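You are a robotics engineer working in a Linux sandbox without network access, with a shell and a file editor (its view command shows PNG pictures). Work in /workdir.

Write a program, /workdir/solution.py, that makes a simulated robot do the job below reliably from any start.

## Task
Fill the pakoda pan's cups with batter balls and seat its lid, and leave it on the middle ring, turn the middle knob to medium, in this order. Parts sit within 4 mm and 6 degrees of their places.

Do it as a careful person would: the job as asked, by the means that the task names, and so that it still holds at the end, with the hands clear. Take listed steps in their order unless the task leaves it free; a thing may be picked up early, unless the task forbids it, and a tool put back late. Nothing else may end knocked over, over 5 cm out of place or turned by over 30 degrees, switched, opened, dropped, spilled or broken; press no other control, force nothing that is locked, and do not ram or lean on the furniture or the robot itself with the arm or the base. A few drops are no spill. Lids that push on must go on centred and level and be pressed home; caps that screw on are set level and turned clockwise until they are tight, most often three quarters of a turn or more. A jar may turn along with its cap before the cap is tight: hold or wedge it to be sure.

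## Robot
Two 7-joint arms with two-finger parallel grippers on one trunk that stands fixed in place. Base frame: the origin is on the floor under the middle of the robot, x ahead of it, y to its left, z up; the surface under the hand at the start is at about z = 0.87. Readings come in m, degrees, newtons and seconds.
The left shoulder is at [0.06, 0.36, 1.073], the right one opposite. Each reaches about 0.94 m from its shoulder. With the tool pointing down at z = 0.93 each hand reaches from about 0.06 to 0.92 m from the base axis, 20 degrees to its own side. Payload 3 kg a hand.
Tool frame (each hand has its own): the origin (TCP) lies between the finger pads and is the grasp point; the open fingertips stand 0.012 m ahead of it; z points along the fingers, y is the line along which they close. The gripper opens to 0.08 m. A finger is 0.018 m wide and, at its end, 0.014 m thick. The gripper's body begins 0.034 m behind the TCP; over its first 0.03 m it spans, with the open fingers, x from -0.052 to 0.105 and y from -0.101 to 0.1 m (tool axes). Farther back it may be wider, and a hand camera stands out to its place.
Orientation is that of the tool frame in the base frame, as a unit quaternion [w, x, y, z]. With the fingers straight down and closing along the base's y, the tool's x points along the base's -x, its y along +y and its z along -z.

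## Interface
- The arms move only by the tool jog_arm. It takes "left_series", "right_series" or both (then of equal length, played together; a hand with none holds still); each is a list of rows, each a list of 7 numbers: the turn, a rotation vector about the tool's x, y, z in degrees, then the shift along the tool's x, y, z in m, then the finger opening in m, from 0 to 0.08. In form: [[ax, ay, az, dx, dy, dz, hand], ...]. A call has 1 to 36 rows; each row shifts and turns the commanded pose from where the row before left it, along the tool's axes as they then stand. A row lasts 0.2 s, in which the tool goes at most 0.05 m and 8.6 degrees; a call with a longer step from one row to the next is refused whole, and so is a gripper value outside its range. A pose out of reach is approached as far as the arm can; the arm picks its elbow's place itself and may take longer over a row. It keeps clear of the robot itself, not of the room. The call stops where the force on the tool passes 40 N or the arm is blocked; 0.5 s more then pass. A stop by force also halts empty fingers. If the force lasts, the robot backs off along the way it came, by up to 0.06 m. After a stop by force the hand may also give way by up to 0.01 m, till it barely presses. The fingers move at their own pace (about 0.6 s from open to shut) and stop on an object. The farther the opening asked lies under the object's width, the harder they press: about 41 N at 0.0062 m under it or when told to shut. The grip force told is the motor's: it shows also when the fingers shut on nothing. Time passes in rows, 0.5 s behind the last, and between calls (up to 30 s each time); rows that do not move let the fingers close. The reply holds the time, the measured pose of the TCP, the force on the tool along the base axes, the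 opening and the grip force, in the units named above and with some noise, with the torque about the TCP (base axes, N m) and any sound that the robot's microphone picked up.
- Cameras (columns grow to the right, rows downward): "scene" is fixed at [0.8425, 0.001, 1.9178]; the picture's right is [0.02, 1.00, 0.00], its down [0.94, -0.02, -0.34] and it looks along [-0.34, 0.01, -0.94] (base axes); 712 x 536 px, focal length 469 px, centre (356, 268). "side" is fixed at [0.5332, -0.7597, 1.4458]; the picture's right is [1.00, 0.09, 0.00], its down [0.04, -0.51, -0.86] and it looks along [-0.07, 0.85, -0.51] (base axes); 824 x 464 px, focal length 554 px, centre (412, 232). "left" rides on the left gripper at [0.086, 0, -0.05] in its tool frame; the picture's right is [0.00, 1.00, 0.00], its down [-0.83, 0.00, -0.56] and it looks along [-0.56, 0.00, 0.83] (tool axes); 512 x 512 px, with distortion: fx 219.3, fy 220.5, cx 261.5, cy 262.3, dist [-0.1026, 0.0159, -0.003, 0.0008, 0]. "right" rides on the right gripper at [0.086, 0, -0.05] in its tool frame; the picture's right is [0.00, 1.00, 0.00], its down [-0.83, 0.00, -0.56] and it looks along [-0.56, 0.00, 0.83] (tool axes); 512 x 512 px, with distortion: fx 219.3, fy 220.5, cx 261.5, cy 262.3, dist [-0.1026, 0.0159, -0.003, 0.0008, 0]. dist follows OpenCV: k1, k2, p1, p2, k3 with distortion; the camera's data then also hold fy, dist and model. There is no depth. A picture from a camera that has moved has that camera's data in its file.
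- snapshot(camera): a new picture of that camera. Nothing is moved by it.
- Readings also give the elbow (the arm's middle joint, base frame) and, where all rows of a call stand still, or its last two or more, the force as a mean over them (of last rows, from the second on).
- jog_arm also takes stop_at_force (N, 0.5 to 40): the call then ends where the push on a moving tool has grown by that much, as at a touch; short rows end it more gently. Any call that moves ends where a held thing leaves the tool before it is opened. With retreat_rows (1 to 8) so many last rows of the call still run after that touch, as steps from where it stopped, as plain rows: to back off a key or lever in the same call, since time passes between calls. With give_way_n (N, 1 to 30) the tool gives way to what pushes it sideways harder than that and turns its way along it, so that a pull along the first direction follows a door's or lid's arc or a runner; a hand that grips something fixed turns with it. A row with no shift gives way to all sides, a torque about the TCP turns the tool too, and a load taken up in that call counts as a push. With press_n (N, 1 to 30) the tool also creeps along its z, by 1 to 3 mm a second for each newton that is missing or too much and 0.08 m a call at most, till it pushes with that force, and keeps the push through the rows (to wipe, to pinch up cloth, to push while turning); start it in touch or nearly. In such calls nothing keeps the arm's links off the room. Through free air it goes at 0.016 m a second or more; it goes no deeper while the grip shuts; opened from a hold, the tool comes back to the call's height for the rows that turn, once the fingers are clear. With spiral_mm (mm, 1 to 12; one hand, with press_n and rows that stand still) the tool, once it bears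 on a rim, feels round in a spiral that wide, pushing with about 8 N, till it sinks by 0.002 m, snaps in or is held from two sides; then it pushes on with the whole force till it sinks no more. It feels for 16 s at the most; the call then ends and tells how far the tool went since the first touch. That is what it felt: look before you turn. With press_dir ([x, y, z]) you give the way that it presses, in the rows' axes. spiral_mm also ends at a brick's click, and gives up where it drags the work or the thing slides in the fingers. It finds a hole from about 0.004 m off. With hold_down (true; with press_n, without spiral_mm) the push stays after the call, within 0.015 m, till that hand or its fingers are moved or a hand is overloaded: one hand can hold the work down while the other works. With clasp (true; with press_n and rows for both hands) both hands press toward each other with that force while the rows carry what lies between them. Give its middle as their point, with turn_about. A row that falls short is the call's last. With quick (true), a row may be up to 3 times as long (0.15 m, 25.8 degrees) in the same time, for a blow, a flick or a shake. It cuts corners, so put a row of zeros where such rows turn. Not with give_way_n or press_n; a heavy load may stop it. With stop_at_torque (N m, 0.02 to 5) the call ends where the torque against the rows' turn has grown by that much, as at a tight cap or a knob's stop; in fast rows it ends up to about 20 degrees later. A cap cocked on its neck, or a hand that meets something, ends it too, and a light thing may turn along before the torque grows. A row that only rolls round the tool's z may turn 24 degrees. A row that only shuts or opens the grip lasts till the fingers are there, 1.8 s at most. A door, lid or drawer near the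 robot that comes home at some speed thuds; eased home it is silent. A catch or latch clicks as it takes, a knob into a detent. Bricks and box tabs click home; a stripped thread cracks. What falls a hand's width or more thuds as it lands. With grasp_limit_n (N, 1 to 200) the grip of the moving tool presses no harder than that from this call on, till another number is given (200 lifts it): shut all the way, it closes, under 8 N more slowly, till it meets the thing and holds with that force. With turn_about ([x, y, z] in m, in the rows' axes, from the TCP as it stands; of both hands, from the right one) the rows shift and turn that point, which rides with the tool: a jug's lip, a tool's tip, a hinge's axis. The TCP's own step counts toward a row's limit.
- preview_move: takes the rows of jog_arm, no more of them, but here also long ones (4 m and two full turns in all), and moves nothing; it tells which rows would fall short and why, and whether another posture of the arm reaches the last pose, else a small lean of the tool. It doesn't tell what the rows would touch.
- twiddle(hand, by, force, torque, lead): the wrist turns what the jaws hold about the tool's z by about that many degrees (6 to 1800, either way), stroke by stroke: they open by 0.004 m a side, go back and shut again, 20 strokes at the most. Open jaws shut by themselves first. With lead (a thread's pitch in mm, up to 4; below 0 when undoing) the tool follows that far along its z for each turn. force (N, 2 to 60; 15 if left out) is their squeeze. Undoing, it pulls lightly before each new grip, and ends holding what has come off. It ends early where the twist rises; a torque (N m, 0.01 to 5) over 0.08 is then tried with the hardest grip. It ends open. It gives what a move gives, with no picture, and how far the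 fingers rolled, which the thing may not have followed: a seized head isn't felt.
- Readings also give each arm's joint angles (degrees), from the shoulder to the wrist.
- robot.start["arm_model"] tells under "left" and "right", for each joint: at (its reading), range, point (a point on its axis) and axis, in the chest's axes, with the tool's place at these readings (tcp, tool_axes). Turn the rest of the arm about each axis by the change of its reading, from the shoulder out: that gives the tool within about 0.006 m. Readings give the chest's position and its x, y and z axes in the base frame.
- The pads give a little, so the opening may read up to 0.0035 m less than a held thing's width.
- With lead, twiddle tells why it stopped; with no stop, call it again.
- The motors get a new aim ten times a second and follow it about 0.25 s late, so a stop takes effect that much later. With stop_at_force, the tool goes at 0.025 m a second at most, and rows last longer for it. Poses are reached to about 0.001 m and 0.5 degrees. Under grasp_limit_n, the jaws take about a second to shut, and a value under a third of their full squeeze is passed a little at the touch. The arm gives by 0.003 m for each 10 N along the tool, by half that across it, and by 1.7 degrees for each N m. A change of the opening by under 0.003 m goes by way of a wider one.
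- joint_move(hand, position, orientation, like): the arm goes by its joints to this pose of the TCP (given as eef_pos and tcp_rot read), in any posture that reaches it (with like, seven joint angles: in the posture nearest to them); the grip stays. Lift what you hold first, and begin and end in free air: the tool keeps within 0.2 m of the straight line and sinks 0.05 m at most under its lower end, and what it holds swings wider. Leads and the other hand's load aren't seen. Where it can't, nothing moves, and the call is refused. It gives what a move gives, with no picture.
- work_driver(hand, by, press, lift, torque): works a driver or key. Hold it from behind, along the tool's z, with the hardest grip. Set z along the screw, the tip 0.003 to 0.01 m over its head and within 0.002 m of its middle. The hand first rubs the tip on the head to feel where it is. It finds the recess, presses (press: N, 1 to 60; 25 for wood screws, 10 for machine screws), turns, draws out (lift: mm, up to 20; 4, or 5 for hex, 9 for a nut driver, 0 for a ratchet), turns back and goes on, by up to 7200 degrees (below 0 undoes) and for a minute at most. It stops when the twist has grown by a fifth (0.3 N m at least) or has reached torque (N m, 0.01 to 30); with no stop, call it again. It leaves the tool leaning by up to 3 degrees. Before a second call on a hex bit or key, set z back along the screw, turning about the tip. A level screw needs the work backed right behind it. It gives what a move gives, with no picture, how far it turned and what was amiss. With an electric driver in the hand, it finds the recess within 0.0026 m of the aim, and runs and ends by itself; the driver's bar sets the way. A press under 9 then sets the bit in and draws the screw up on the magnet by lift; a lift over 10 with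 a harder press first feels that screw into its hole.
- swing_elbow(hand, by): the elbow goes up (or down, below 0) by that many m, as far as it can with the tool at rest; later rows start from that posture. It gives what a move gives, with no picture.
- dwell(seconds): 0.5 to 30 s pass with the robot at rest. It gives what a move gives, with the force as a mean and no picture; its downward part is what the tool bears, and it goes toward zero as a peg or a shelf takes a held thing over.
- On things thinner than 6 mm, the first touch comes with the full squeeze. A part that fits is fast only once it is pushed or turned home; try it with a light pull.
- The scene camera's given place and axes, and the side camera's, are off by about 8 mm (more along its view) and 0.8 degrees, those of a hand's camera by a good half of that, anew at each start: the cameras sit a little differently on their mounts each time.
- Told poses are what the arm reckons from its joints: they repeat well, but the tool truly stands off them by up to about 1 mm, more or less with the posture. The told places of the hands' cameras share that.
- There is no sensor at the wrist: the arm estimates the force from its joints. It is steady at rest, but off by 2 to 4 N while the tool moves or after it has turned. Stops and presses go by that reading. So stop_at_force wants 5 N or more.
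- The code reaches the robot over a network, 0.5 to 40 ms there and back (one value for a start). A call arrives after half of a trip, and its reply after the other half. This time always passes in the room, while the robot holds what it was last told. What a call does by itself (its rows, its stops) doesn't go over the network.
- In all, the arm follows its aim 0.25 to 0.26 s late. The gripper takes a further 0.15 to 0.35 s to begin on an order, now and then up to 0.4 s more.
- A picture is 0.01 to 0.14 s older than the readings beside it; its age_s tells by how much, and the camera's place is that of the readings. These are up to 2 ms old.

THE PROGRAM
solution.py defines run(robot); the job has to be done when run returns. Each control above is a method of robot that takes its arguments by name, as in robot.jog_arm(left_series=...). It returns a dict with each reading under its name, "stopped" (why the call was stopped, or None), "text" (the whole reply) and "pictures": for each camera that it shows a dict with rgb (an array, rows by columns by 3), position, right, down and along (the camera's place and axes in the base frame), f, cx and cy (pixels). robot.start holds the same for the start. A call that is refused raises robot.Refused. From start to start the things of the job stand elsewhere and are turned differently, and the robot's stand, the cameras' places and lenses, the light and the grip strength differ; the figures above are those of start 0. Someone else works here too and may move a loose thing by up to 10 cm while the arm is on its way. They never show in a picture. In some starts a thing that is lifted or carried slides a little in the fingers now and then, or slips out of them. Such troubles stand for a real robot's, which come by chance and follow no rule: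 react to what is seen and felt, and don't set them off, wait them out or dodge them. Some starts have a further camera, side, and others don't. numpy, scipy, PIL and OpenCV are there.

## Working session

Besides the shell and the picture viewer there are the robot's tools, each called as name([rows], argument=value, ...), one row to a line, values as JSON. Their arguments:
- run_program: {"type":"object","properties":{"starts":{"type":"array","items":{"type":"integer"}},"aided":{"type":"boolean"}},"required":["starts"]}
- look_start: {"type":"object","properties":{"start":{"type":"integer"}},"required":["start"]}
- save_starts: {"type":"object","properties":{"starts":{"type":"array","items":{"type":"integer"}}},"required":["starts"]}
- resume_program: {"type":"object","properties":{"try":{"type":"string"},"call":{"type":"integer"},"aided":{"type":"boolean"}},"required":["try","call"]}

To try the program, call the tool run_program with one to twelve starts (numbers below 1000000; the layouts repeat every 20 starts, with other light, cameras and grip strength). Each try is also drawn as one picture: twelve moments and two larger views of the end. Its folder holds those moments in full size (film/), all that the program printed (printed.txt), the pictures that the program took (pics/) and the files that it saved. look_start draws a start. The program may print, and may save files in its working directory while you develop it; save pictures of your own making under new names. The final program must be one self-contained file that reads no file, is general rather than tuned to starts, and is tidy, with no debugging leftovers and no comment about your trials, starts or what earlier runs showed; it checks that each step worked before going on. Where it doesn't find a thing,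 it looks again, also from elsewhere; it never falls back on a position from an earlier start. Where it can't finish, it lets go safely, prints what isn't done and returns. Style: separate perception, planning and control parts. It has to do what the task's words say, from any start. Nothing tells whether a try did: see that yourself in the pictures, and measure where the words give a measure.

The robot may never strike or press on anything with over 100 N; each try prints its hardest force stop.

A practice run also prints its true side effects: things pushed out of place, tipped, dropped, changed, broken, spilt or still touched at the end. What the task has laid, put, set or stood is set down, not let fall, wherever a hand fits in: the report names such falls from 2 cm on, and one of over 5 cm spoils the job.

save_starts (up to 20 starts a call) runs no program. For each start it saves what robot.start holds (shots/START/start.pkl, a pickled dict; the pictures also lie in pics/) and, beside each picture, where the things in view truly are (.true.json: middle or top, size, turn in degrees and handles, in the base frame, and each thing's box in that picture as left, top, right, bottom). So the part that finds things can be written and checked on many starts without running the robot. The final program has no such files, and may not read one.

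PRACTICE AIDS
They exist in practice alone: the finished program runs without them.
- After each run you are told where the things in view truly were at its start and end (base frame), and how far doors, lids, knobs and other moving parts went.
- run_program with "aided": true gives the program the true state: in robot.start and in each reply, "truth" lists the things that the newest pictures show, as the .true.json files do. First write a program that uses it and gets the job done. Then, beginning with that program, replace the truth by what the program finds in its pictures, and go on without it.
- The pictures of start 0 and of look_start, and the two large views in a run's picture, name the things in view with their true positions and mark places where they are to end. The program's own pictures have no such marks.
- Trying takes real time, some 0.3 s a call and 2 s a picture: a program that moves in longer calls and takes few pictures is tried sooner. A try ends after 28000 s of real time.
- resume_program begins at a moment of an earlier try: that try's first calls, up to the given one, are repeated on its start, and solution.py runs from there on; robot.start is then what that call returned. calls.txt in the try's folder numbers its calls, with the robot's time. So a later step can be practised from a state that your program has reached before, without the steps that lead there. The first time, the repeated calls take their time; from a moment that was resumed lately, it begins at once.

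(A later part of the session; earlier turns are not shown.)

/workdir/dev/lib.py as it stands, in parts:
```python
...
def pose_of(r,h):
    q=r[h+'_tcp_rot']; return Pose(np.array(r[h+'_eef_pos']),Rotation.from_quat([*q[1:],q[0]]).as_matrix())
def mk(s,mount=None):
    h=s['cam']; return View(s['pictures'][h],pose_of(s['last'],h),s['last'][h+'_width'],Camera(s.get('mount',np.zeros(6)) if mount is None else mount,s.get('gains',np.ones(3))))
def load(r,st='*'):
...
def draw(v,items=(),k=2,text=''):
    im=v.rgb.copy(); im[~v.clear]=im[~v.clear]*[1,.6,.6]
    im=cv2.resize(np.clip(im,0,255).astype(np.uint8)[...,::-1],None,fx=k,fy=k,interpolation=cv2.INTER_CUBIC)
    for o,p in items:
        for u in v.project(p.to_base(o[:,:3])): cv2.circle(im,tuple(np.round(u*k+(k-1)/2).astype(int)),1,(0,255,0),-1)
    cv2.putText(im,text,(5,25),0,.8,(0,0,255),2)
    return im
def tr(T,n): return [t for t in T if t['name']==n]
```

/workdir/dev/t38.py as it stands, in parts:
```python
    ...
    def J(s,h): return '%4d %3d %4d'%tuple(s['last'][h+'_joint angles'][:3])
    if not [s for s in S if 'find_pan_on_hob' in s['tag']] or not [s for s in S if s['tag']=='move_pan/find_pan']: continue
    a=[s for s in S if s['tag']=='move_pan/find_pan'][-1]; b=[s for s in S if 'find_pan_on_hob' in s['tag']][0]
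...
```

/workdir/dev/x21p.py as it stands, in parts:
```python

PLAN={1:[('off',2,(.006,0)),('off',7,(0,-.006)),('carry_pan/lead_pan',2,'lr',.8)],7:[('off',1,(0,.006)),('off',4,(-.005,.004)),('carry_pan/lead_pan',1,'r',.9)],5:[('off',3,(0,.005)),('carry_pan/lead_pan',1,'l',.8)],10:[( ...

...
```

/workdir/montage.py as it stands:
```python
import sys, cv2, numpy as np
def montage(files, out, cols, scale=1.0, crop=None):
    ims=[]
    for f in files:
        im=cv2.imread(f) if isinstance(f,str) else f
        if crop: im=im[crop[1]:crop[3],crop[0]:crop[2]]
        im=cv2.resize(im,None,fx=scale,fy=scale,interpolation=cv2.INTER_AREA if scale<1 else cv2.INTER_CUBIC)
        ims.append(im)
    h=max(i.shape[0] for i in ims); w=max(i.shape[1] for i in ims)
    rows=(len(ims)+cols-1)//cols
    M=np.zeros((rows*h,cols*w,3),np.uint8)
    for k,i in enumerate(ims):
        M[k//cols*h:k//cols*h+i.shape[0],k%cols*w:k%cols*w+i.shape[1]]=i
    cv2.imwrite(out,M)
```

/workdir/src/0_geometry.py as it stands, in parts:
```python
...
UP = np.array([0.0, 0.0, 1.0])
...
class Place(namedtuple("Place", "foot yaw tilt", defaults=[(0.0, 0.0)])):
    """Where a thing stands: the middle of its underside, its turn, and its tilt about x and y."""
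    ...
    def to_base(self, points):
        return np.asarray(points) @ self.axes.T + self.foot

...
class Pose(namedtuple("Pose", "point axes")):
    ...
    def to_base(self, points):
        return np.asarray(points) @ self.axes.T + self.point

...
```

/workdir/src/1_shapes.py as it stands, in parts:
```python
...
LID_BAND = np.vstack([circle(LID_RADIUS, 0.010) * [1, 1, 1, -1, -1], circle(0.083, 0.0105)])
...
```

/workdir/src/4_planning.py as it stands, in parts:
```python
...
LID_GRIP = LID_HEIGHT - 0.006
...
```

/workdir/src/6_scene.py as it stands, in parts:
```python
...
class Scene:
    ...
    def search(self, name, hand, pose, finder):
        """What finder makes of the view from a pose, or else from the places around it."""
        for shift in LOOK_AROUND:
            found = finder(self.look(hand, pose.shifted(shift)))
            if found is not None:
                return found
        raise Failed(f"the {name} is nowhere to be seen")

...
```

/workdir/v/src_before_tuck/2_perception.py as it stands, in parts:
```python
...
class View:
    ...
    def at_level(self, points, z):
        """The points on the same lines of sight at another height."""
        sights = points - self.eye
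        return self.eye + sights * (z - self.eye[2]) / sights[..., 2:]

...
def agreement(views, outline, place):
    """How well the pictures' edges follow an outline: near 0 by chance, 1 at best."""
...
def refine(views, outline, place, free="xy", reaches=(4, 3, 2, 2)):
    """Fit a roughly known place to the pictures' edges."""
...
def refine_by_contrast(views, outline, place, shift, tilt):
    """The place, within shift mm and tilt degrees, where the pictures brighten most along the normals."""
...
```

```bash
cd /workdir; sed -n '/^152 /,/^185 /p' runs/025_start7/log.txt | grep -v '^       \[' | grep -v 'stops so far.:....the hardest at 40 N.}$' | sed 's/move_pan\///; s/carry_pan\///' | cut -c1-210 | head -64; grep '!! 157' runs/025_start7/log.txt | cut -c1-900
```

```text
152 290.7 find_pan/travel right 11 [0.4614, 0.0203, 1.0224] F [-2.1, 1.8, -2.8] w 0.0412 0.0
153 PIC 45 find_pan
    refine COVERED_PAN [0.4168 0.0041 0.8733] -2.6 [0.78] err [ 0.8  0.1 -0.7] yaw -92.0 tilt 0
    refine LID_BAND [0.4154 0.0048 0.8943] 0.0 [0.79] err [ 0.4 -1.2  0.3] yaw -88.0 tilt 3
    lid_is_seated True
    plan_route [array([0.4168, 0.0041, 0.8853]), array([ 0.4288, -0.2164,  0.9553]), array([ 0.6942, -0.2164,  0.9553]), array([ 0.8342, -0.0364,  0.9503]), array([ 0.8342, -0.0364,  0.9253])]
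154 294.2 take_posture/joint_move right [63.2, 19.5, -25.9, 99.4, 15.4, 87.6, 12.4] > [2.4, -32.2, 26.6, 147.8, 37.1, 52.7, -82.1] [0.4111, -0.1124, 1.09] None
155 296.6 take_handles/travel right 7 [0.4049, -0.1121, 0.9704] F [-7.1, 1.4, -3.1] w 0.0642 0.1
156 301.3 take_handles/travel left 19 [0.403, 0.1109, 0.972] F [-1.4, -2.5, -0.6] w 0.064 0.0
157 305.3 take_handles/feel left 19 [0.4203, 0.1109, 0.9011] F [0.4, 2.1, 0.1] w 0.064 0.1
157 305.3 take_handles/feel right 19 [0.4103, -0.1117, 0.9003] F [0.4, -0.2, 1.0] w 0.0642 0.1
  !! 157 take_handles/feel {'stopped': 'stopped in row 18 (left hand): the force on the tool passed its limit at 40 N (the readings are from after the stop); the commanded pose is now the measured one', 'stops 
158 309.8 park/travel left 20 [0.4205, 0.5001, 1.2001] F [0.3, 1.7, 0.8] w 0.064 0.1
  !! 158 park/travel {'stops so far': '1, the hardest at 40 N'}
159 313.9 find_pan/travel right 18 [0.4625, 0.0206, 1.0217] F [4.8, 1.8, 0.5] w 0.0642 0.1
  !! 159 find_pan/travel {'stops so far': '1, the hardest at 40 N'}
160 PIC 46 find_pan
    refine COVERED_PAN [0.4171 0.0038 0.8733] -2.6 [0.85] err [ 1.1 -0.2 -0.7] yaw -92.0 tilt 0
    refine LID_BAND [0.4177 0.0029 0.8943] 0.0 [0.97] err [ 0.7 -0.1 -0.7] yaw -88.0 tilt 0
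    lid_is_seated True
    plan_route [array([0.4171, 0.0038, 0.8853]), array([ 0.4291, -0.2164,  0.9553]), array([ 0.6942, -0.2164,  0.9553]), array([ 0.8342, -0.0364,  0.9503]), array([ 0.8342, -0.0364,  0.9253])]
161 317.7 take_posture/joint_move right [3.4, 23.2, 42.7, 99.6, -4.6, 85.8, 27.9] > [2.3, -32.2, 26.7, 147.8, 37.2, 52.6, -82.1] [0.4115, -0.1124, 1.0902] None
162 319.6 take_handles/travel right 7 [0.4045, -0.113, 0.9702] F [0.6, -0.7, 0.1] w 0.0642 0.1
  !! 162 take_handles/travel {'stops so far': '1, the hardest at 40 N'}
163 324.0 take_handles/travel left 19 [0.4058, 0.1108, 0.9707] F [0.7, 2.5, 0.9] w 0.064 0.0
  !! 163 take_handles/travel {'stops so far': '1, the hardest at 40 N'}
164 328.1 take_handles/feel left 18 [0.4206, 0.1109, 0.8984] F [-1.4, -1.8, 0.8] w 0.064 0.1
164 328.1 take_handles/feel right 18 [0.4113, -0.112, 0.8956] F [0.9, -0.3, 0.3] w 0.0642 0.0
  !! 164 take_handles/feel {'stops so far': '1, the hardest at 40 N'}
165 329.7 take_handles/grip left 1 [0.4206, 0.1104, 0.8979] F [-1.0, -2.3, 1.4] w 0.0534 36.5
165 329.7 take_handles/grip right 1 [0.4113, -0.1123, 0.8958] F [2.3, -1.8, -0.6] w 0.0528 35.6
  !! 165 take_handles/grip {'stops so far': '1, the hardest at 40 N'}
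FAULT ('lead_pan', 1, 'r', 0.9)
166 337.7 lead_pan left 36 [0.5659, -0.1097, 0.9783] F [-6.6, -0.2, -8.2] w 0.0548 35.6
166 337.7 lead_pan right 36 [0.5888, -0.3323, 0.9778] F [-0.6, -1.3, -2.0] w 0.0 27.9
  !! 166 lead_pan {'stopped': 'self-made (right hand): the held thing left the tool', 'stops so far': '1, the hardest at 40 N'}
167 339.2 regain_handle/grip right 1 [0.5887, -0.3323, 0.9778] F [-0.8, -1.0, -1.4] w 0.0796 0.0
  !! 167 regain_handle/grip {'stops so far': '1, the hardest at 40 N'}
168 340.9 regain_handle right 6 [0.5675, -0.3313, 1.0065] F [-2.1, 0.0, -0.8] w 0.0796 0.1
  !! 168 regain_handle {'stops so far': '1, the hardest at 40 N'}
169 342.5 regain_handle/grip right 1 [0.5674, -0.3315, 1.0064] F [-1.0, -0.8, -1.2] w 0.009 0.1
  !! 169 regain_handle/grip {'stops so far': '1, the hardest at 40 N'}
170 346.0 regain_handle/feel right 30 [0.5815, -0.3302, 0.948] F [2.0, 0.1, 0.0] w 0.009 0.1
  !! 170 regain_handle/feel {'stopped': "stopped in row 15 (right hand): the force on the tool changed by as much as was asked; the commanded pose now lies on the row's line, as far along as the tool got", 'sto
171 347.1 regain_handle right 3 [0.5797, -0.3318, 0.9542] F [1.6, 0.8, 0.3] w 0.009 0.0
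  !! 171 regain_handle {'stops so far': '1, the hardest at 40 N'}
172 348.6 regain_handle/grip right 1 [0.5801, -0.3318, 0.9543] F [0.7, 0.2, 0.7] w 0.08 0.1
  !! 172 regain_handle/grip {'stops so far': '1, the hardest at 40 N'}
173 349.9 regain_handle/feel right 7 [0.5819, -0.3298, 0.9442] F [0.7, -0.3, -0.4] w 0.08 0.0
  !! 173 regain_handle/feel {'stopped': "stopped in row 4 (right hand): the force on the tool changed by as much as was asked; the commanded pose now lies on the row's line, as far along as the tool got", 'stop
174 351.4 regain_handle/grip right 1 [0.5819, -0.3307, 0.9468] F [-2.9, -2.2, 4.9] w 0.0 27.9
  !! 174 regain_handle/grip {'stops so far': '1, the hardest at 40 N'}
175 353.1 lower_pan/feel left 19 [0.5664, -0.1092, 0.9665] F [-1.4, 0.2, -4.1] w 0.0536 36.2
  !! 175 lower_pan/feel {'stopped': "stopped in row 6 (left hand): the force on the tool changed by as much as was asked; the commanded pose now lies on the row's line, as far along as the tool got", 'stops so 
176 354.4 lower_pan/leave_handles/grip left 1 [0.5655, -0.1102, 0.9647] F [0.1, -1.5, -1.3] w 0.0644 0.0
176 354.4 lower_pan/leave_handles/grip right 1 [0.5832, -0.332, 0.9507] F [0.6, -1.4, 0.2] w 0.0636 0.4
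  !! 176 lower_pan/leave_handles/grip {'stops so far': '1, the hardest at 40 N'}
177 356.2 lower_pan/leave_handles left 6 [0.5583, -0.11, 0.9993] F [-0.2, -0.2, -3.5] w 0.0644 0.1
177 356.2 lower_pan/leave_handles right 6 [0.5799, -0.3316, 0.9853] F [0.8, -1.3, 0.0] w 0.0636 0.1
  !! 177 lower_pan/leave_handles {'stops so far': '1, the hardest at 40 N'}
178 360.5 park/travel left 19 [0.4199, 0.5005, 1.198] F [-0.8, -0.4, 0.5] w 0.0644 0.0
  !! 178 park/travel {'stops so far': '1, the hardest at 40 N'}
179 364.2 find_pan/travel right 16 [0.6129, -0.2003, 1.0217] F [5.0, 1.0, -0.8] w 0.0636 0.1
  !! 179 find_pan/travel {'stops so far': '1, the hardest at 40 N'}
  !! 157 move_pan/carry_pan/take_handles/feel {'stopped': 'stopped in row 18 (left hand): the force on the tool passed its limit at 40 N (the readings are from after the stop); the commanded pose is now the measured one', 'stops so far': '1, the hardest at 40 N', 'stopped in row 18 (left hand)': 'the force on the tool passed its limit at 40 N (the readings are from after the stop); the commanded pose is now the measured one'}
```

View /workdir/runs/025_start7/film.png

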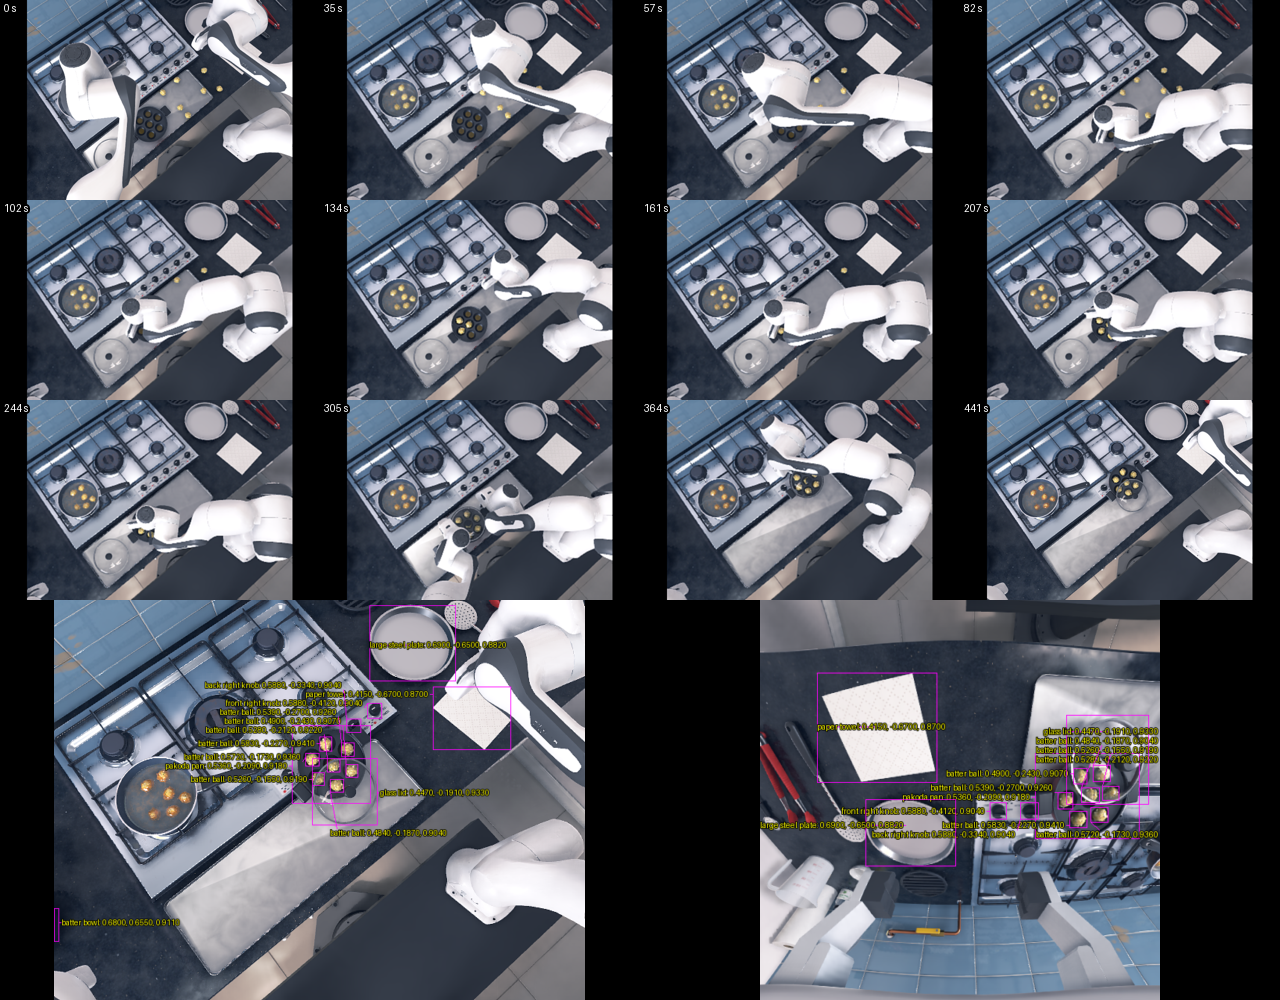

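```bash
cd /workdir; sed -n '/^165 /,/^177 /p' runs/025_start7/log.txt | grep '^       \[' | uniq | cut -c1-150 | head -5; for r in 025_start7 025_start5 020_start14 020_start7 015_start14 025_start1; do echo $r; grep -A200 'PIC.*put_lid' runs/$r/log.txt | sed '/move_pan/,$d' | grep -E 'refine LID_BAND|refine PAN|seated|put_lid.*feel l|contrast LID ' | sed 's/seat_lid\///; s/ yaw -[0-9.]*//; s/^ *refine//' | cut -c1-110 | head -7; done
```

```text
       [('ring', [0.844, -0.046, 0.916], -90.0, None), (' pan', [0.417, 0.004, 0.888], -93.0, 0), (' lid', [0.418, 0.003, 0.925], -88.0, 0)]
       [('ring', [0.844, -0.046, 0.916], -90.0, None), (' pan', [0.563, -0.214, 0.944], -93.0, 15), (' lid', [0.557, -0.223, 0.979], -89.0, 15)]
       [('ring', [0.844, -0.046, 0.916], -90.0, None), (' pan', [0.563, -0.214, 0.944], -93.0, 15), (' lid', [0.557, -0.224, 0.979], -89.0, 15)]
       [('ring', [0.844, -0.046, 0.916], -90.0, None), (' pan', [0.563, -0.214, 0.943], -93.0, 15), (' lid', [0.557, -0.224, 0.978], -89.0, 15)]
       [('ring', [0.844, -0.046, 0.916], -90.0, None), (' pan', [0.563, -0.214, 0.944], -93.0, 16), (' lid', [0.556, -0.224, 0.978], -89.0, 16)]
025_start7
 PAN [ 0.4141 -0.0016  0.8733] 0.5 [0.66] err [ 0.1  0.4 -0.7] tilt 0
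 LID_BAND [0.41   0.0474 0.917 ] 0.0 [0.36] err [-1.  -8.6 20. ] tilt 16
141 269.6 put_lid/set_down/feel left 7 [0.4201, 0.0076, 0.9559] F [-1.3, -3.3, -2.0] w 0.0308 36.4
_by_contrast LID [0.4144 0.0062 0.8969] 0.0 [0.78, 0.68] err [-0.6  0.2  2.9] tilt 3 est [ 3.7 -0.6]
 PAN [0.416  0.0041 0.8733] -2.5 [0.78, 0.71] err [-0.   0.1 -0.7] tilt 0
 LID_BAND [0.4154 0.0061 0.8943] 0.0 [0.83, 0.72] err [0.4 0.1 0.3] tilt 3
    lid_is_seated True
025_start5
 PAN [0.4032 0.0141 0.8741] -1.1 [0.68] err [-0.8  0.1  0.1] tilt 0
 LID_BAND [0.4026 0.0755 0.9218] 0.0 [0.66] err [-2.4  0.5  1.8] tilt 1
148 288.6 put_lid/set_down/feel left 8 [0.4051, 0.0124, 0.9564] F [-0.2, -0.6, -2.2] w 0.031 40.5
149 290.1 put_lid/set_down/feel left 4 [0.4041, 0.0128, 0.9491] F [0.0, -0.2, -0.5] w 0.031 41.2
_by_contrast LID [0.4046 0.0126 0.8939] 0.0 [0.81, 0.76] err [-1.4 -0.4 -1.1] tilt 0 est [ 1.4 -1.7]
 PAN [0.4043 0.0138 0.8741] -1.0 [0.79, 0.72] err [-0.7 -0.2  0.1] tilt 0
 LID_BAND [0.4053 0.0133 0.8951] 0.0 [0.97, 0.88] err [-0.7  0.3  0.1] tilt 0
020_start14
 PAN [ 0.4082 -0.0402  0.8737] 0.8 [0.71] err [ 0.2 -1.2 -0.3] tilt 0
 LID_BAND [0.4044 0.0221 0.9232] 0.0 [0.45] err [-3.6  1.1  4.2] tilt 0
145 268.4 put_lid/feel left 8 [0.4111, -0.0423, 0.9585] F [-1.0, -0.9, -0.7] w 0.0309 37.0
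_by_contrast LID [ 0.4065 -0.0398  0.8947] 0.0 [0.82, 0.79] err [-0.5 -0.8 -0.3] tilt 0 est [-0.1 -1.6]
 PAN [ 0.4084 -0.0402  0.8737] 0.9 [0.86, 0.76] err [ 0.4 -1.2 -0.3] tilt 0
 LID_BAND [ 0.4074 -0.04    0.8947] 0.0 [0.98, 0.9] err [ 0.4 -1.  -0.3] tilt 0
    lid_is_seated True
020_start7
 PAN [ 0.4138 -0.0014  0.8732] 0.4 [0.73] err [-0.2  0.6 -0.8] tilt 0
 LID_BAND [0.4143 0.0569 0.9219] 0.0 [0.57] err [-0.7 -1.1 -0.1] tilt 0
148 278.2 put_lid/feel left 8 [0.4142, -0.0015, 0.9515] F [-0.4, -0.2, -0.6] w 0.031 35.7
_by_contrast LID [ 0.4138 -0.0024  0.8934] 0.0 [0.79, 0.73] err [-0.2 -0.4 -1.6] tilt 0 est [ 1.1 -1.5]
 PAN [ 0.4141 -0.0013  0.8732] 0.3 [0.83, 0.73] err [ 0.1 -0.3 -0.8] tilt 0
 LID_BAND [ 0.4144 -0.0017  0.8942] 0.0 [0.97, 0.89] err [ 0.4  0.3 -0.8] tilt 0
    lid_is_seated True
015_start14
 PAN [ 0.4082 -0.0402  0.8732] 0.8 [0.68] err [ 0.2 -1.2 -0.8] tilt 0
 LID_BAND [0.4042 0.0208 0.9239] 0.0 [0.48] err [-2.8  0.8  3.9] tilt 0
127 229.8 put_lid/feel left 8 [0.4108, -0.0415, 0.9573] F [-1.0, -1.0, -0.9] w 0.0309 37.3
_by_contrast LID [ 0.4067 -0.0398  0.8947] 0.0 [0.84, 0.8] err [-0.3 -0.8 -0.3] tilt 0 est [ 0.1 -1.7]
 PAN [ 0.4084 -0.0405  0.8732] 0.9 [0.84, 0.76] err [ 0.4 -0.5 -0.8] tilt 0
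 LID_BAND [ 0.4076 -0.0399  0.8942] 0.0 [0.98, 0.89] err [ 0.6 -0.9 -0.8] tilt 0
    lid_is_seated True
025_start1
 PAN [0.4615 0.0673 0.8732] 0.1 [0.74] err [ 0.5  0.3 -0.8] tilt 0
 LID_BAND [0.4628 0.1265 0.922 ] 0.0 [0.58] err [ 0.8 -0.5  1. ] tilt 0
140 267.1 put_lid/set_down/feel left 8 [0.461, 0.0685, 0.9487] F [-1.2, -1.7, 1.4] w 0.0312 28.9
_by_contrast LID [0.4611 0.0681 0.8944] 0.0 [0.8, 0.77] err [ 0.1  0.1 -0.6] tilt 0 est [ 1.  -1.7]
 PAN [0.4616 0.0673 0.8732] 0.3 [0.84, 0.79] err [ 0.6  0.3 -0.8] tilt 0
 LID_BAND [0.4619 0.0685 0.8942] 0.0 [0.98, 0.89] err [ 0.9  0.5 -0.8] tilt 0
    lid_is_seated True
```

```bash
cd /workdir/dev; cat > t48.py <<'E'
from lib import *
import re,os
A={}
for f in sorted(glob.glob('/workdir/runs/0[12]*/log.txt')):
    if int(f.split('/')[3][:3])<13: continue
    L=open(f).read().split('\n'); tag=''
    for i,l in enumerate(L):
        if ' PIC ' in l: tag=l.split('/')[-1]
        if 'lid_is_seated' in l:
            m=re.search(r'0\.0 \[([-\d., ]+)\](?:.*tilt (\d+))?',L[i-1]); a=np.mean(eval('['+m[1]+']'))
            if a>.6: A.setdefault(tag,[]).append((round(float(a),2),m[2],l.split()[-1][0]))
for k,v in A.items(): print(k,len(v),sorted(v,key=lambda x:x[0])[:12])
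E=[]
for d in sorted(os.listdir('/workdir/runs')):
    m=re.match(r'(\d+)_start(\d+)',d)
    if int(m[1]) not in (13,14,15,18,20,25): continue
    for s in load(int(m[1]),int(m[2])):
        if s['tag'].endswith('put_lid') and tr(s['truth'],'glass lid'):
            t=tr(s['truth'],'glass lid')[0]; v=mk(s); here=pose_of(s['last'],'left'); c=np.array(t['centre'])-.03*UP
            n=Place(here.point-LID_GRIP*UP,0.)
            h=refine_by_contrast([v],LID_BAND,n,shift=12,tilt=0); h=refine([v],LID_BAND,h,reaches=(2,2))
            z=refine([v],LID_BAND,Place(v.at_level(h.foot,n.foot[2]),0.),reaches=(2,2))
            E.append([*(1000*(n.foot-c)),*(1000*(h.foot-c)),*(1000*(z.foot-c)[:2]),*(1000*(v.at_level(h.foot,n.foot[2])-c)[:2]),t['tilt'],agreement([v],LID_BAND,h)])
E=np.array(E); np.set_printoptions(precision=2); ok=E[:,10]<2
print(len(E),E[ok].mean(0),E[ok].std(0),np.abs(E[ok]).max(0),E[ok,11].min(),sep='\n'); print(E[~ok])
E
python3 t48.py
```

```text
find_lid 71 [(0.76, '4', 'F'), (0.77, '3', 'T'), (0.88, '0', 'T'), (0.9, '0', 'T'), (0.91, '0', 'T'), (0.91, None, 'T'), (0.92, '0', 'T'), (0.92, '0', 'T'), (0.92, '0', 'T'), (0.93, '0', 'T'), (0.93, '0', 'T'), (0.93, '0', 'T')]
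find_pan 102 [(0.71, '21', 'F'), (0.79, '3', 'T'), (0.94, '0', 'T'), (0.94, '0', 'T'), (0.95, '0', 'T'), (0.95, '0', 'T'), (0.95, '0', 'T'), (0.95, '0', 'T'), (0.95, '0', 'T'), (0.95, '0', 'T'), (0.95, '0', 'T'), (0.96, '0', 'T')]
find_pan_on_hob 178 [(0.82, '0', 'T'), (0.82, None, 'T'), (0.83, '0', 'T'), (0.83, '0', 'T'), (0.84, None, 'T'), (0.85, '0', 'T'), (0.85, '0', 'T'), (0.89, '0', 'T'), (0.9, '0', 'T'), (0.9, '0', 'T'), (0.9, '0', 'T'), (0.9, '0', 'T')]
48
[-0.45 -0.11 -0.4  -0.5  -0.24  0.19 -0.06 -0.07 -0.08  0.03  0.27  0.61]
[0.59 0.58 1.06 1.04 0.91 1.07 1.04 1.23 1.01 1.14 0.45 0.06]
[1.9  1.6  2.9  3.6  2.26 4.18 2.28 3.31 2.27 3.04 1.   0.7 ]
0.4519557767412249
[[-0.8   0.4   0.8  -0.95 -1.49  1.76  0.31 -0.92 -0.25 -1.09  2.    0.55]
 [ 4.8   1.5  -3.5  -0.97 -8.57 -7.97 -3.98 -9.84 -3.65 -9.89 16.    0.36]
 [-1.3   0.9   4.9   9.37  2.85  1.73  6.83  1.78  6.94  1.63 17.    0.42]
 [-1.3   1.4   4.5   4.91  4.41  7.15  6.82  5.82  6.9   5.51 16.    0.37]]
```

```bash
cd /workdir/dev; cat > t49.py <<'E'
from lib import *
import re,os
ims=[]
for d in sorted(os.listdir('/workdir/runs')):
    m=re.match(r'(\d+)_start(\d+)',d)
    if int(m[1]) not in (13,14,15,18,20,25): continue
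    S=load(int(m[1]),int(m[2]))
    for i,s in enumerate(S):
        if s['tag'].endswith('put_lid') and tr(s['truth'],'glass lid'):
            t=tr(s['truth'],'glass lid')[0]; v=mk(s); here=pose_of(s['last'],'left'); c=np.array(t['centre']); n=Place(here.point-LID_GRIP*UP,0.)
            if t['tilt']>5 or d=='025_start1':
                h=refine_by_contrast([v],LID_BAND,n,shift=21,tilt=22)
                print(d,t['tilt'],'before',tr(S[i-1]['truth'],'glass lid')[0]['tilt'],S[i-1]['tag'],(c-here.point)@here.axes,s['last']['left_width'],np.round(h.tilt),h.to_base(.03*UP)-c,agreement([v],LID_BAND,h)); ims.append(draw(v,[(LID_BAND[::3],h)],k=1)[100:,60:-60])
cv2.imwrite('../v/held.png',np.hstack(ims))
E
python3 t49.py; grep -B8 'PIC.*put_lid' ../runs/025_start7/log.txt | cut -c1-150
```

```text
025_start1 0 before 0 seat_lid/find_lid [ 0.0004 -0.0002  0.024 ] 0.0312 [-2. -4.] [ 0.0006 -0.0017 -0.0077] 0.5810392080288862
025_start7 16 before 0 seat_lid/find_lid [0.0049 0.0011 0.0205] 0.0308 [-7. 16.] [ 0.0015 -0.0025 -0.0097] 0.3533241895251652
025_start7 17 before 21 move_pan/seat_lid/find_lid [-0.0006 -0.0007  0.0289] 0.0308 [  3. -17.] [-0.0003  0.0012  0.0001] 0.8109485240368282
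025_start7 16 before 16 move_pan/seat_lid/put_lid/find_pan [-0.0006 -0.0013  0.0285] 0.0308 [  1. -18.] [-0.003   0.003  -0.0013] 0.7372567537837793
    refine LID [0.4132 0.2544 0.8995] 0.0 [0.47] err [ 4.2  2.4 25.5] yaw -89.0 tilt 0
134 257.1 seat_lid/find_lid/travel left 8 [0.4098, 0.2523, 0.9726] F [-2.0, -1.5, 0.2] w 0.06 0.0
135 PIC 39 seat_lid/find_lid
    refine_by_contrast LID [0.4243 0.2561 0.8731] 0.0 [0.54, 0.43] err [15.3  4.1 -0.9] yaw -89.0 tilt 0 est [  4.5 -15.6]
    refine PAN [0.4141 0.2622 0.8733] 54.4 [0.24, 0.16] err [  0.1 264.2  -0.7] yaw -89.0 tilt 0
136 261.4 seat_lid/pick_lid/feel left 13 [0.4094, 0.2518, 0.9249] F [1.0, 2.1, -0.3] w 0.06 0.1
137 262.7 seat_lid/pick_lid/grip left 1 [0.4098, 0.2516, 0.9255] F [-1.5, 0.4, 4.1] w 0.0308 36.3
138 266.0 seat_lid/put_lid/carry left 14 [0.4158, 0.0575, 0.9755] F [-0.4, 2.6, -2.6] w 0.0308 36.0
139 PIC 40 seat_lid/put_lid
--
       [('ring', [0.844, -0.046, 0.916], -90.0, None), (' pan', [0.539, -0.217, 0.92], -88.0, 21), (' lid', [0.524, -0.215, 0.953], -83.0, 21)]
  !! 196 move_pan/seat_lid/pick_lid/feel {'stops so far': '1, the hardest at 40 N'}
197 398.1 move_pan/seat_lid/pick_lid/grip left 1 [0.5167, -0.2096, 0.981] F [0.6, -0.4, -0.3] w 0.0308 36.2
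       [('ring', [0.844, -0.046, 0.916], -90.0, None), (' pan', [0.537, -0.214, 0.919], -88.0, 21), (' lid', [0.523, -0.213, 0.953], -83.0, 21)]
  !! 197 move_pan/seat_lid/pick_lid/grip {'stops so far': '1, the hardest at 40 N'}
198 399.8 move_pan/seat_lid/put_lid/carry left 6 [0.5397, -0.1611, 1.0059] F [-1.3, -4.8, 2.7] w 0.0308 36.0
       [('ring', [0.844, -0.046, 0.916], -90.0, None), (' pan', [0.536, -0.21, 0.919], -85.0, 20), (' lid', [0.541, -0.162, 0.977], -84.0, 17)]
  !! 198 move_pan/seat_lid/put_lid/carry {'stops so far': '1, the hardest at 40 N'}
199 PIC 55 move_pan/seat_lid/put_lid
    refine PAN [ 0.5425 -0.2113  0.9001] 3.0 [0.25] err [ 6.5 -1.3 34.1] yaw -85.0 tilt 20
200 402.9 move_pan/seat_lid/put_lid/find_pan/travel left 12 [0.5523, -0.1898, 1.0482] F [2.1, -0.4, -2.1] w 0.0308 35.9
  !! 200 move_pan/seat_lid/put_lid/find_pan/travel {'stops so far': '1, the hardest at 40 N'}
201 PIC 56 move_pan/seat_lid/put_lid/find_pan
--
    refine PAN [ 0.5382 -0.2082  0.8888] 6.6 [0.32] err [ 2.2  0.8 23.8] yaw -84.0 tilt 20
    refine PAN [ 0.5369 -0.2101  0.8946] 7.6 [0.36] err [ 0.9 -1.1 29.6] yaw -84.0 tilt 20
    refine PAN [ 0.536  -0.2111  0.8984] 7.4 [0.36] err [-0.  -2.1 33.4] yaw -84.0 tilt 20
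    refine PAN [ 0.5343 -0.2129  0.9068] 6.8 [0.29] err [-1.7 -3.9 41.8] yaw -84.0 tilt 20
    refine PAN [ 0.5336 -0.2146  0.9135] 8.3 [0.23] err [-2.4 -5.6 48.5] yaw -84.0 tilt 20
    refine PAN [ 0.5343 -0.2133  0.9218] 11.1 [0.22] err [-1.7 -4.3 56.8] yaw -84.0 tilt 20
202 405.7 move_pan/seat_lid/put_lid/find_pan/travel left 7 [0.5505, -0.0721, 1.0842] F [0.5, -0.2, -4.6] w 0.0308 36.3
  !! 202 move_pan/seat_lid/put_lid/find_pan/travel {'stops so far': '1, the hardest at 40 N'}
203 PIC 57 move_pan/seat_lid/put_lid/find_pan
--
    refine PAN [ 0.5352 -0.2196  0.8829] -1.7 [0.34] err [ -0.8 -10.6  17.9] yaw -84.0 tilt 20
    refine PAN [ 0.5318 -0.2148  0.8927] -0.9 [0.36] err [-4.2 -5.8 27.7] yaw -84.0 tilt 20
    refine PAN [ 0.5361 -0.212   0.8993] 2.8 [0.32] err [ 0.1 -3.  34.3] yaw -84.0 tilt 20
    refine PAN [ 0.5296 -0.2083  0.9033] -1.7 [0.33] err [-6.4  0.7 38.3] yaw -84.0 tilt 20
    refine PAN [ 0.535  -0.1947  0.9145] 4.5 [0.24] err [-1.  14.3 49.5] yaw -84.0 tilt 20
    refine PAN [ 0.5319 -0.196   0.9182] -0.5 [0.27] err [-4.1 13.  53.2] yaw -84.0 tilt 20
204 409.2 move_pan/seat_lid/put_lid/find_pan/travel left 9 [0.5063, -0.25, 1.0838] F [1.4, -1.6, -4.1] w 0.0308 35.8
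  !! 204 move_pan/seat_lid/put_lid/find_pan/travel {'stops so far': '1, the hardest at 40 N'}
205 PIC 58 move_pan/seat_lid/put_lid/find_pan
--
    refine PAN [ 0.5358 -0.2095  0.8922] 6.0 [0.49] err [-0.2 -0.5 27.2] yaw -84.0 tilt 20
    refine PAN [ 0.5352 -0.2091  0.894 ] 6.1 [0.49] err [-0.8 -0.1 29. ] yaw -84.0 tilt 20
    refine PAN [ 0.5359 -0.2083  0.9041] 3.7 [0.37] err [-0.1  0.7 39.1] yaw -84.0 tilt 20
    refine PAN [ 0.533  -0.2113  0.9105] 9.6 [0.31] err [-3.  -2.3 45.5] yaw -84.0 tilt 20
    refine PAN [ 0.5274 -0.2093  0.918 ] 6.1 [0.26] err [-8.6 -0.3 53. ] yaw -84.0 tilt 20
206 413.0 move_pan/seat_lid/put_lid/carry left 11 [0.5347, -0.1516, 1.0055] F [-2.2, -4.0, 2.6] w 0.0308 36.3
       [('ring', [0.844, -0.046, 0.916], -90.0, None), (' pan', [0.536, -0.209, 0.919], -84.0, 20), (' lid', [0.536, -0.153, 0.977], -85.0, 16)]
  !! 206 move_pan/seat_lid/put_lid/carry {'stops so far': '1, the hardest at 40 N'}
207 PIC 59 move_pan/seat_lid/put_lid
    refine PAN [ 0.5374 -0.2075  0.8914] 7.6 [0.19] err [ 1.4  1.5 26.4] yaw -84.0 tilt 20
208 416.1 move_pan/seat_lid/put_lid/find_pan/travel left 12 [0.5524, -0.1885, 1.0411] F [0.2, 0.6, -3.5] w 0.0308 36.2
  !! 208 move_pan/seat_lid/put_lid/find_pan/travel {'stops so far': '1, the hardest at 40 N'}
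209 PIC 60 move_pan/seat_lid/put_lid/find_pan
--
    refine PAN [ 0.5371 -0.209   0.8797] 7.4 [0.28] err [ 1.1 -0.  14.7] yaw -84.0 tilt 20
    refine PAN [ 0.5362 -0.2096  0.8828] 6.9 [0.29] err [ 0.2 -0.6 17.8] yaw -84.0 tilt 20
    refine PAN [ 0.5351 -0.2098  0.8922] 6.6 [0.36] err [-0.9 -0.8 27.2] yaw -84.0 tilt 20
    refine PAN [ 0.5341 -0.2092  0.9002] 6.5 [0.37] err [-1.9 -0.2 35.2] yaw -84.0 tilt 20
    refine PAN [ 0.5338 -0.2096  0.904 ] 6.6 [0.33] err [-2.2 -0.6 39. ] yaw -84.0 tilt 20
    refine PAN [ 0.531  -0.2098  0.9123] 7.3 [0.29] err [-5.  -0.8 47.3] yaw -84.0 tilt 20
210 418.8 move_pan/seat_lid/put_lid/find_pan/travel left 7 [0.5516, -0.0702, 1.0751] F [1.2, -2.0, -3.5] w 0.0308 35.9
  !! 210 move_pan/seat_lid/put_lid/find_pan/travel {'stops so far': '1, the hardest at 40 N'}
211 PIC 61 move_pan/seat_lid/put_lid/find_pan
--
    refine PAN [ 0.5371 -0.2208  0.8816] 4.9 [0.33] err [  1.1 -11.8  16.6] yaw -84.0 tilt 20
    refine PAN [ 0.5354 -0.2152  0.8861] 5.9 [0.32] err [-0.6 -6.2 21.1] yaw -84.0 tilt 20
    refine PAN [ 0.5352 -0.2147  0.8881] 5.8 [0.34] err [-0.8 -5.7 23.1] yaw -84.0 tilt 20
    refine PAN [ 0.5335 -0.2112  0.902 ] 6.3 [0.35] err [-2.5 -2.2 37. ] yaw -84.0 tilt 20
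    refine PAN [ 0.5294 -0.2087  0.9036] 1.6 [0.35] err [-6.6  0.3 38.6] yaw -84.0 tilt 20
    refine PAN [ 0.533  -0.2064  0.9106] 4.3 [0.31] err [-3.   2.6 45.6] yaw -84.0 tilt 20
212 422.1 move_pan/seat_lid/put_lid/find_pan/travel left 9 [0.5039, -0.2455, 1.0763] F [1.9, -1.2, -3.0] w 0.0308 36.1
  !! 212 move_pan/seat_lid/put_lid/find_pan/travel {'stops so far': '1, the hardest at 40 N'}
213 PIC 62 move_pan/seat_lid/put_lid/find_pan
--
    refine PAN [ 0.5362 -0.2099  0.8852] 6.2 [0.45] err [ 0.2 -0.9 20.2] yaw -84.0 tilt 20
    refine PAN [ 0.5359 -0.2092  0.8885] 7.0 [0.47] err [-0.1 -0.2 23.5] yaw -84.0 tilt 20
    refine PAN [ 0.5359 -0.209   0.8898] 7.3 [0.48] err [-0.1  0.  24.8] yaw -84.0 tilt 20
    refine PAN [ 0.5369 -0.2093  0.9007] 8.1 [0.42] err [ 0.9 -0.3 35.7] yaw -84.0 tilt 20
    refine PAN [ 0.5356 -0.2082  0.9038] 6.4 [0.35] err [-0.4  0.8 38.8] yaw -84.0 tilt 20
    refine PAN [ 0.5306 -0.2092  0.9106] 8.5 [0.31] err [-5.4 -0.2 45.6] yaw -84.0 tilt 20
214 424.8 move_pan/seat_lid/put_lid/find_pan/travel left 7 [0.5874, -0.1482, 1.1052] F [1.6, -0.4, -3.5] w 0.0308 36.5
  !! 214 move_pan/seat_lid/put_lid/find_pan/travel {'stops so far': '1, the hardest at 40 N'}
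215 PIC 63 move_pan/seat_lid/put_lid/find_pan
--
    refine PAN [ 0.5357 -0.2198  0.8799] 5.1 [0.37] err [ -0.3 -10.8  14.9] yaw -84.0 tilt 20
    refine PAN [ 0.5345 -0.2108  0.8869] 6.0 [0.39] err [-1.5 -1.8 21.9] yaw -84.0 tilt 20
    refine PAN [ 0.535  -0.2109  0.8968] 5.9 [0.43] err [-1.  -1.9 31.8] yaw -84.0 tilt 20
    refine PAN [ 0.5349 -0.2113  0.8965] 5.8 [0.42] err [-1.1 -2.3 31.5] yaw -84.0 tilt 20
    refine PAN [ 0.5354 -0.2127  0.9028] 5.6 [0.37] err [-0.6 -3.7 37.8] yaw -84.0 tilt 20
    refine PAN [ 0.533  -0.2121  0.9114] 5.6 [0.35] err [-3.  -3.1 46.4] yaw -84.0 tilt 20
216 427.5 move_pan/seat_lid/put_lid/find_pan/travel left 7 [0.4713, -0.1897, 1.1048] F [2.3, 0.2, -3.4] w 0.0308 36.4
  !! 216 move_pan/seat_lid/put_lid/find_pan/travel {'stops so far': '1, the hardest at 40 N'}
217 PIC 64 move_pan/seat_lid/put_lid/find_pan
```

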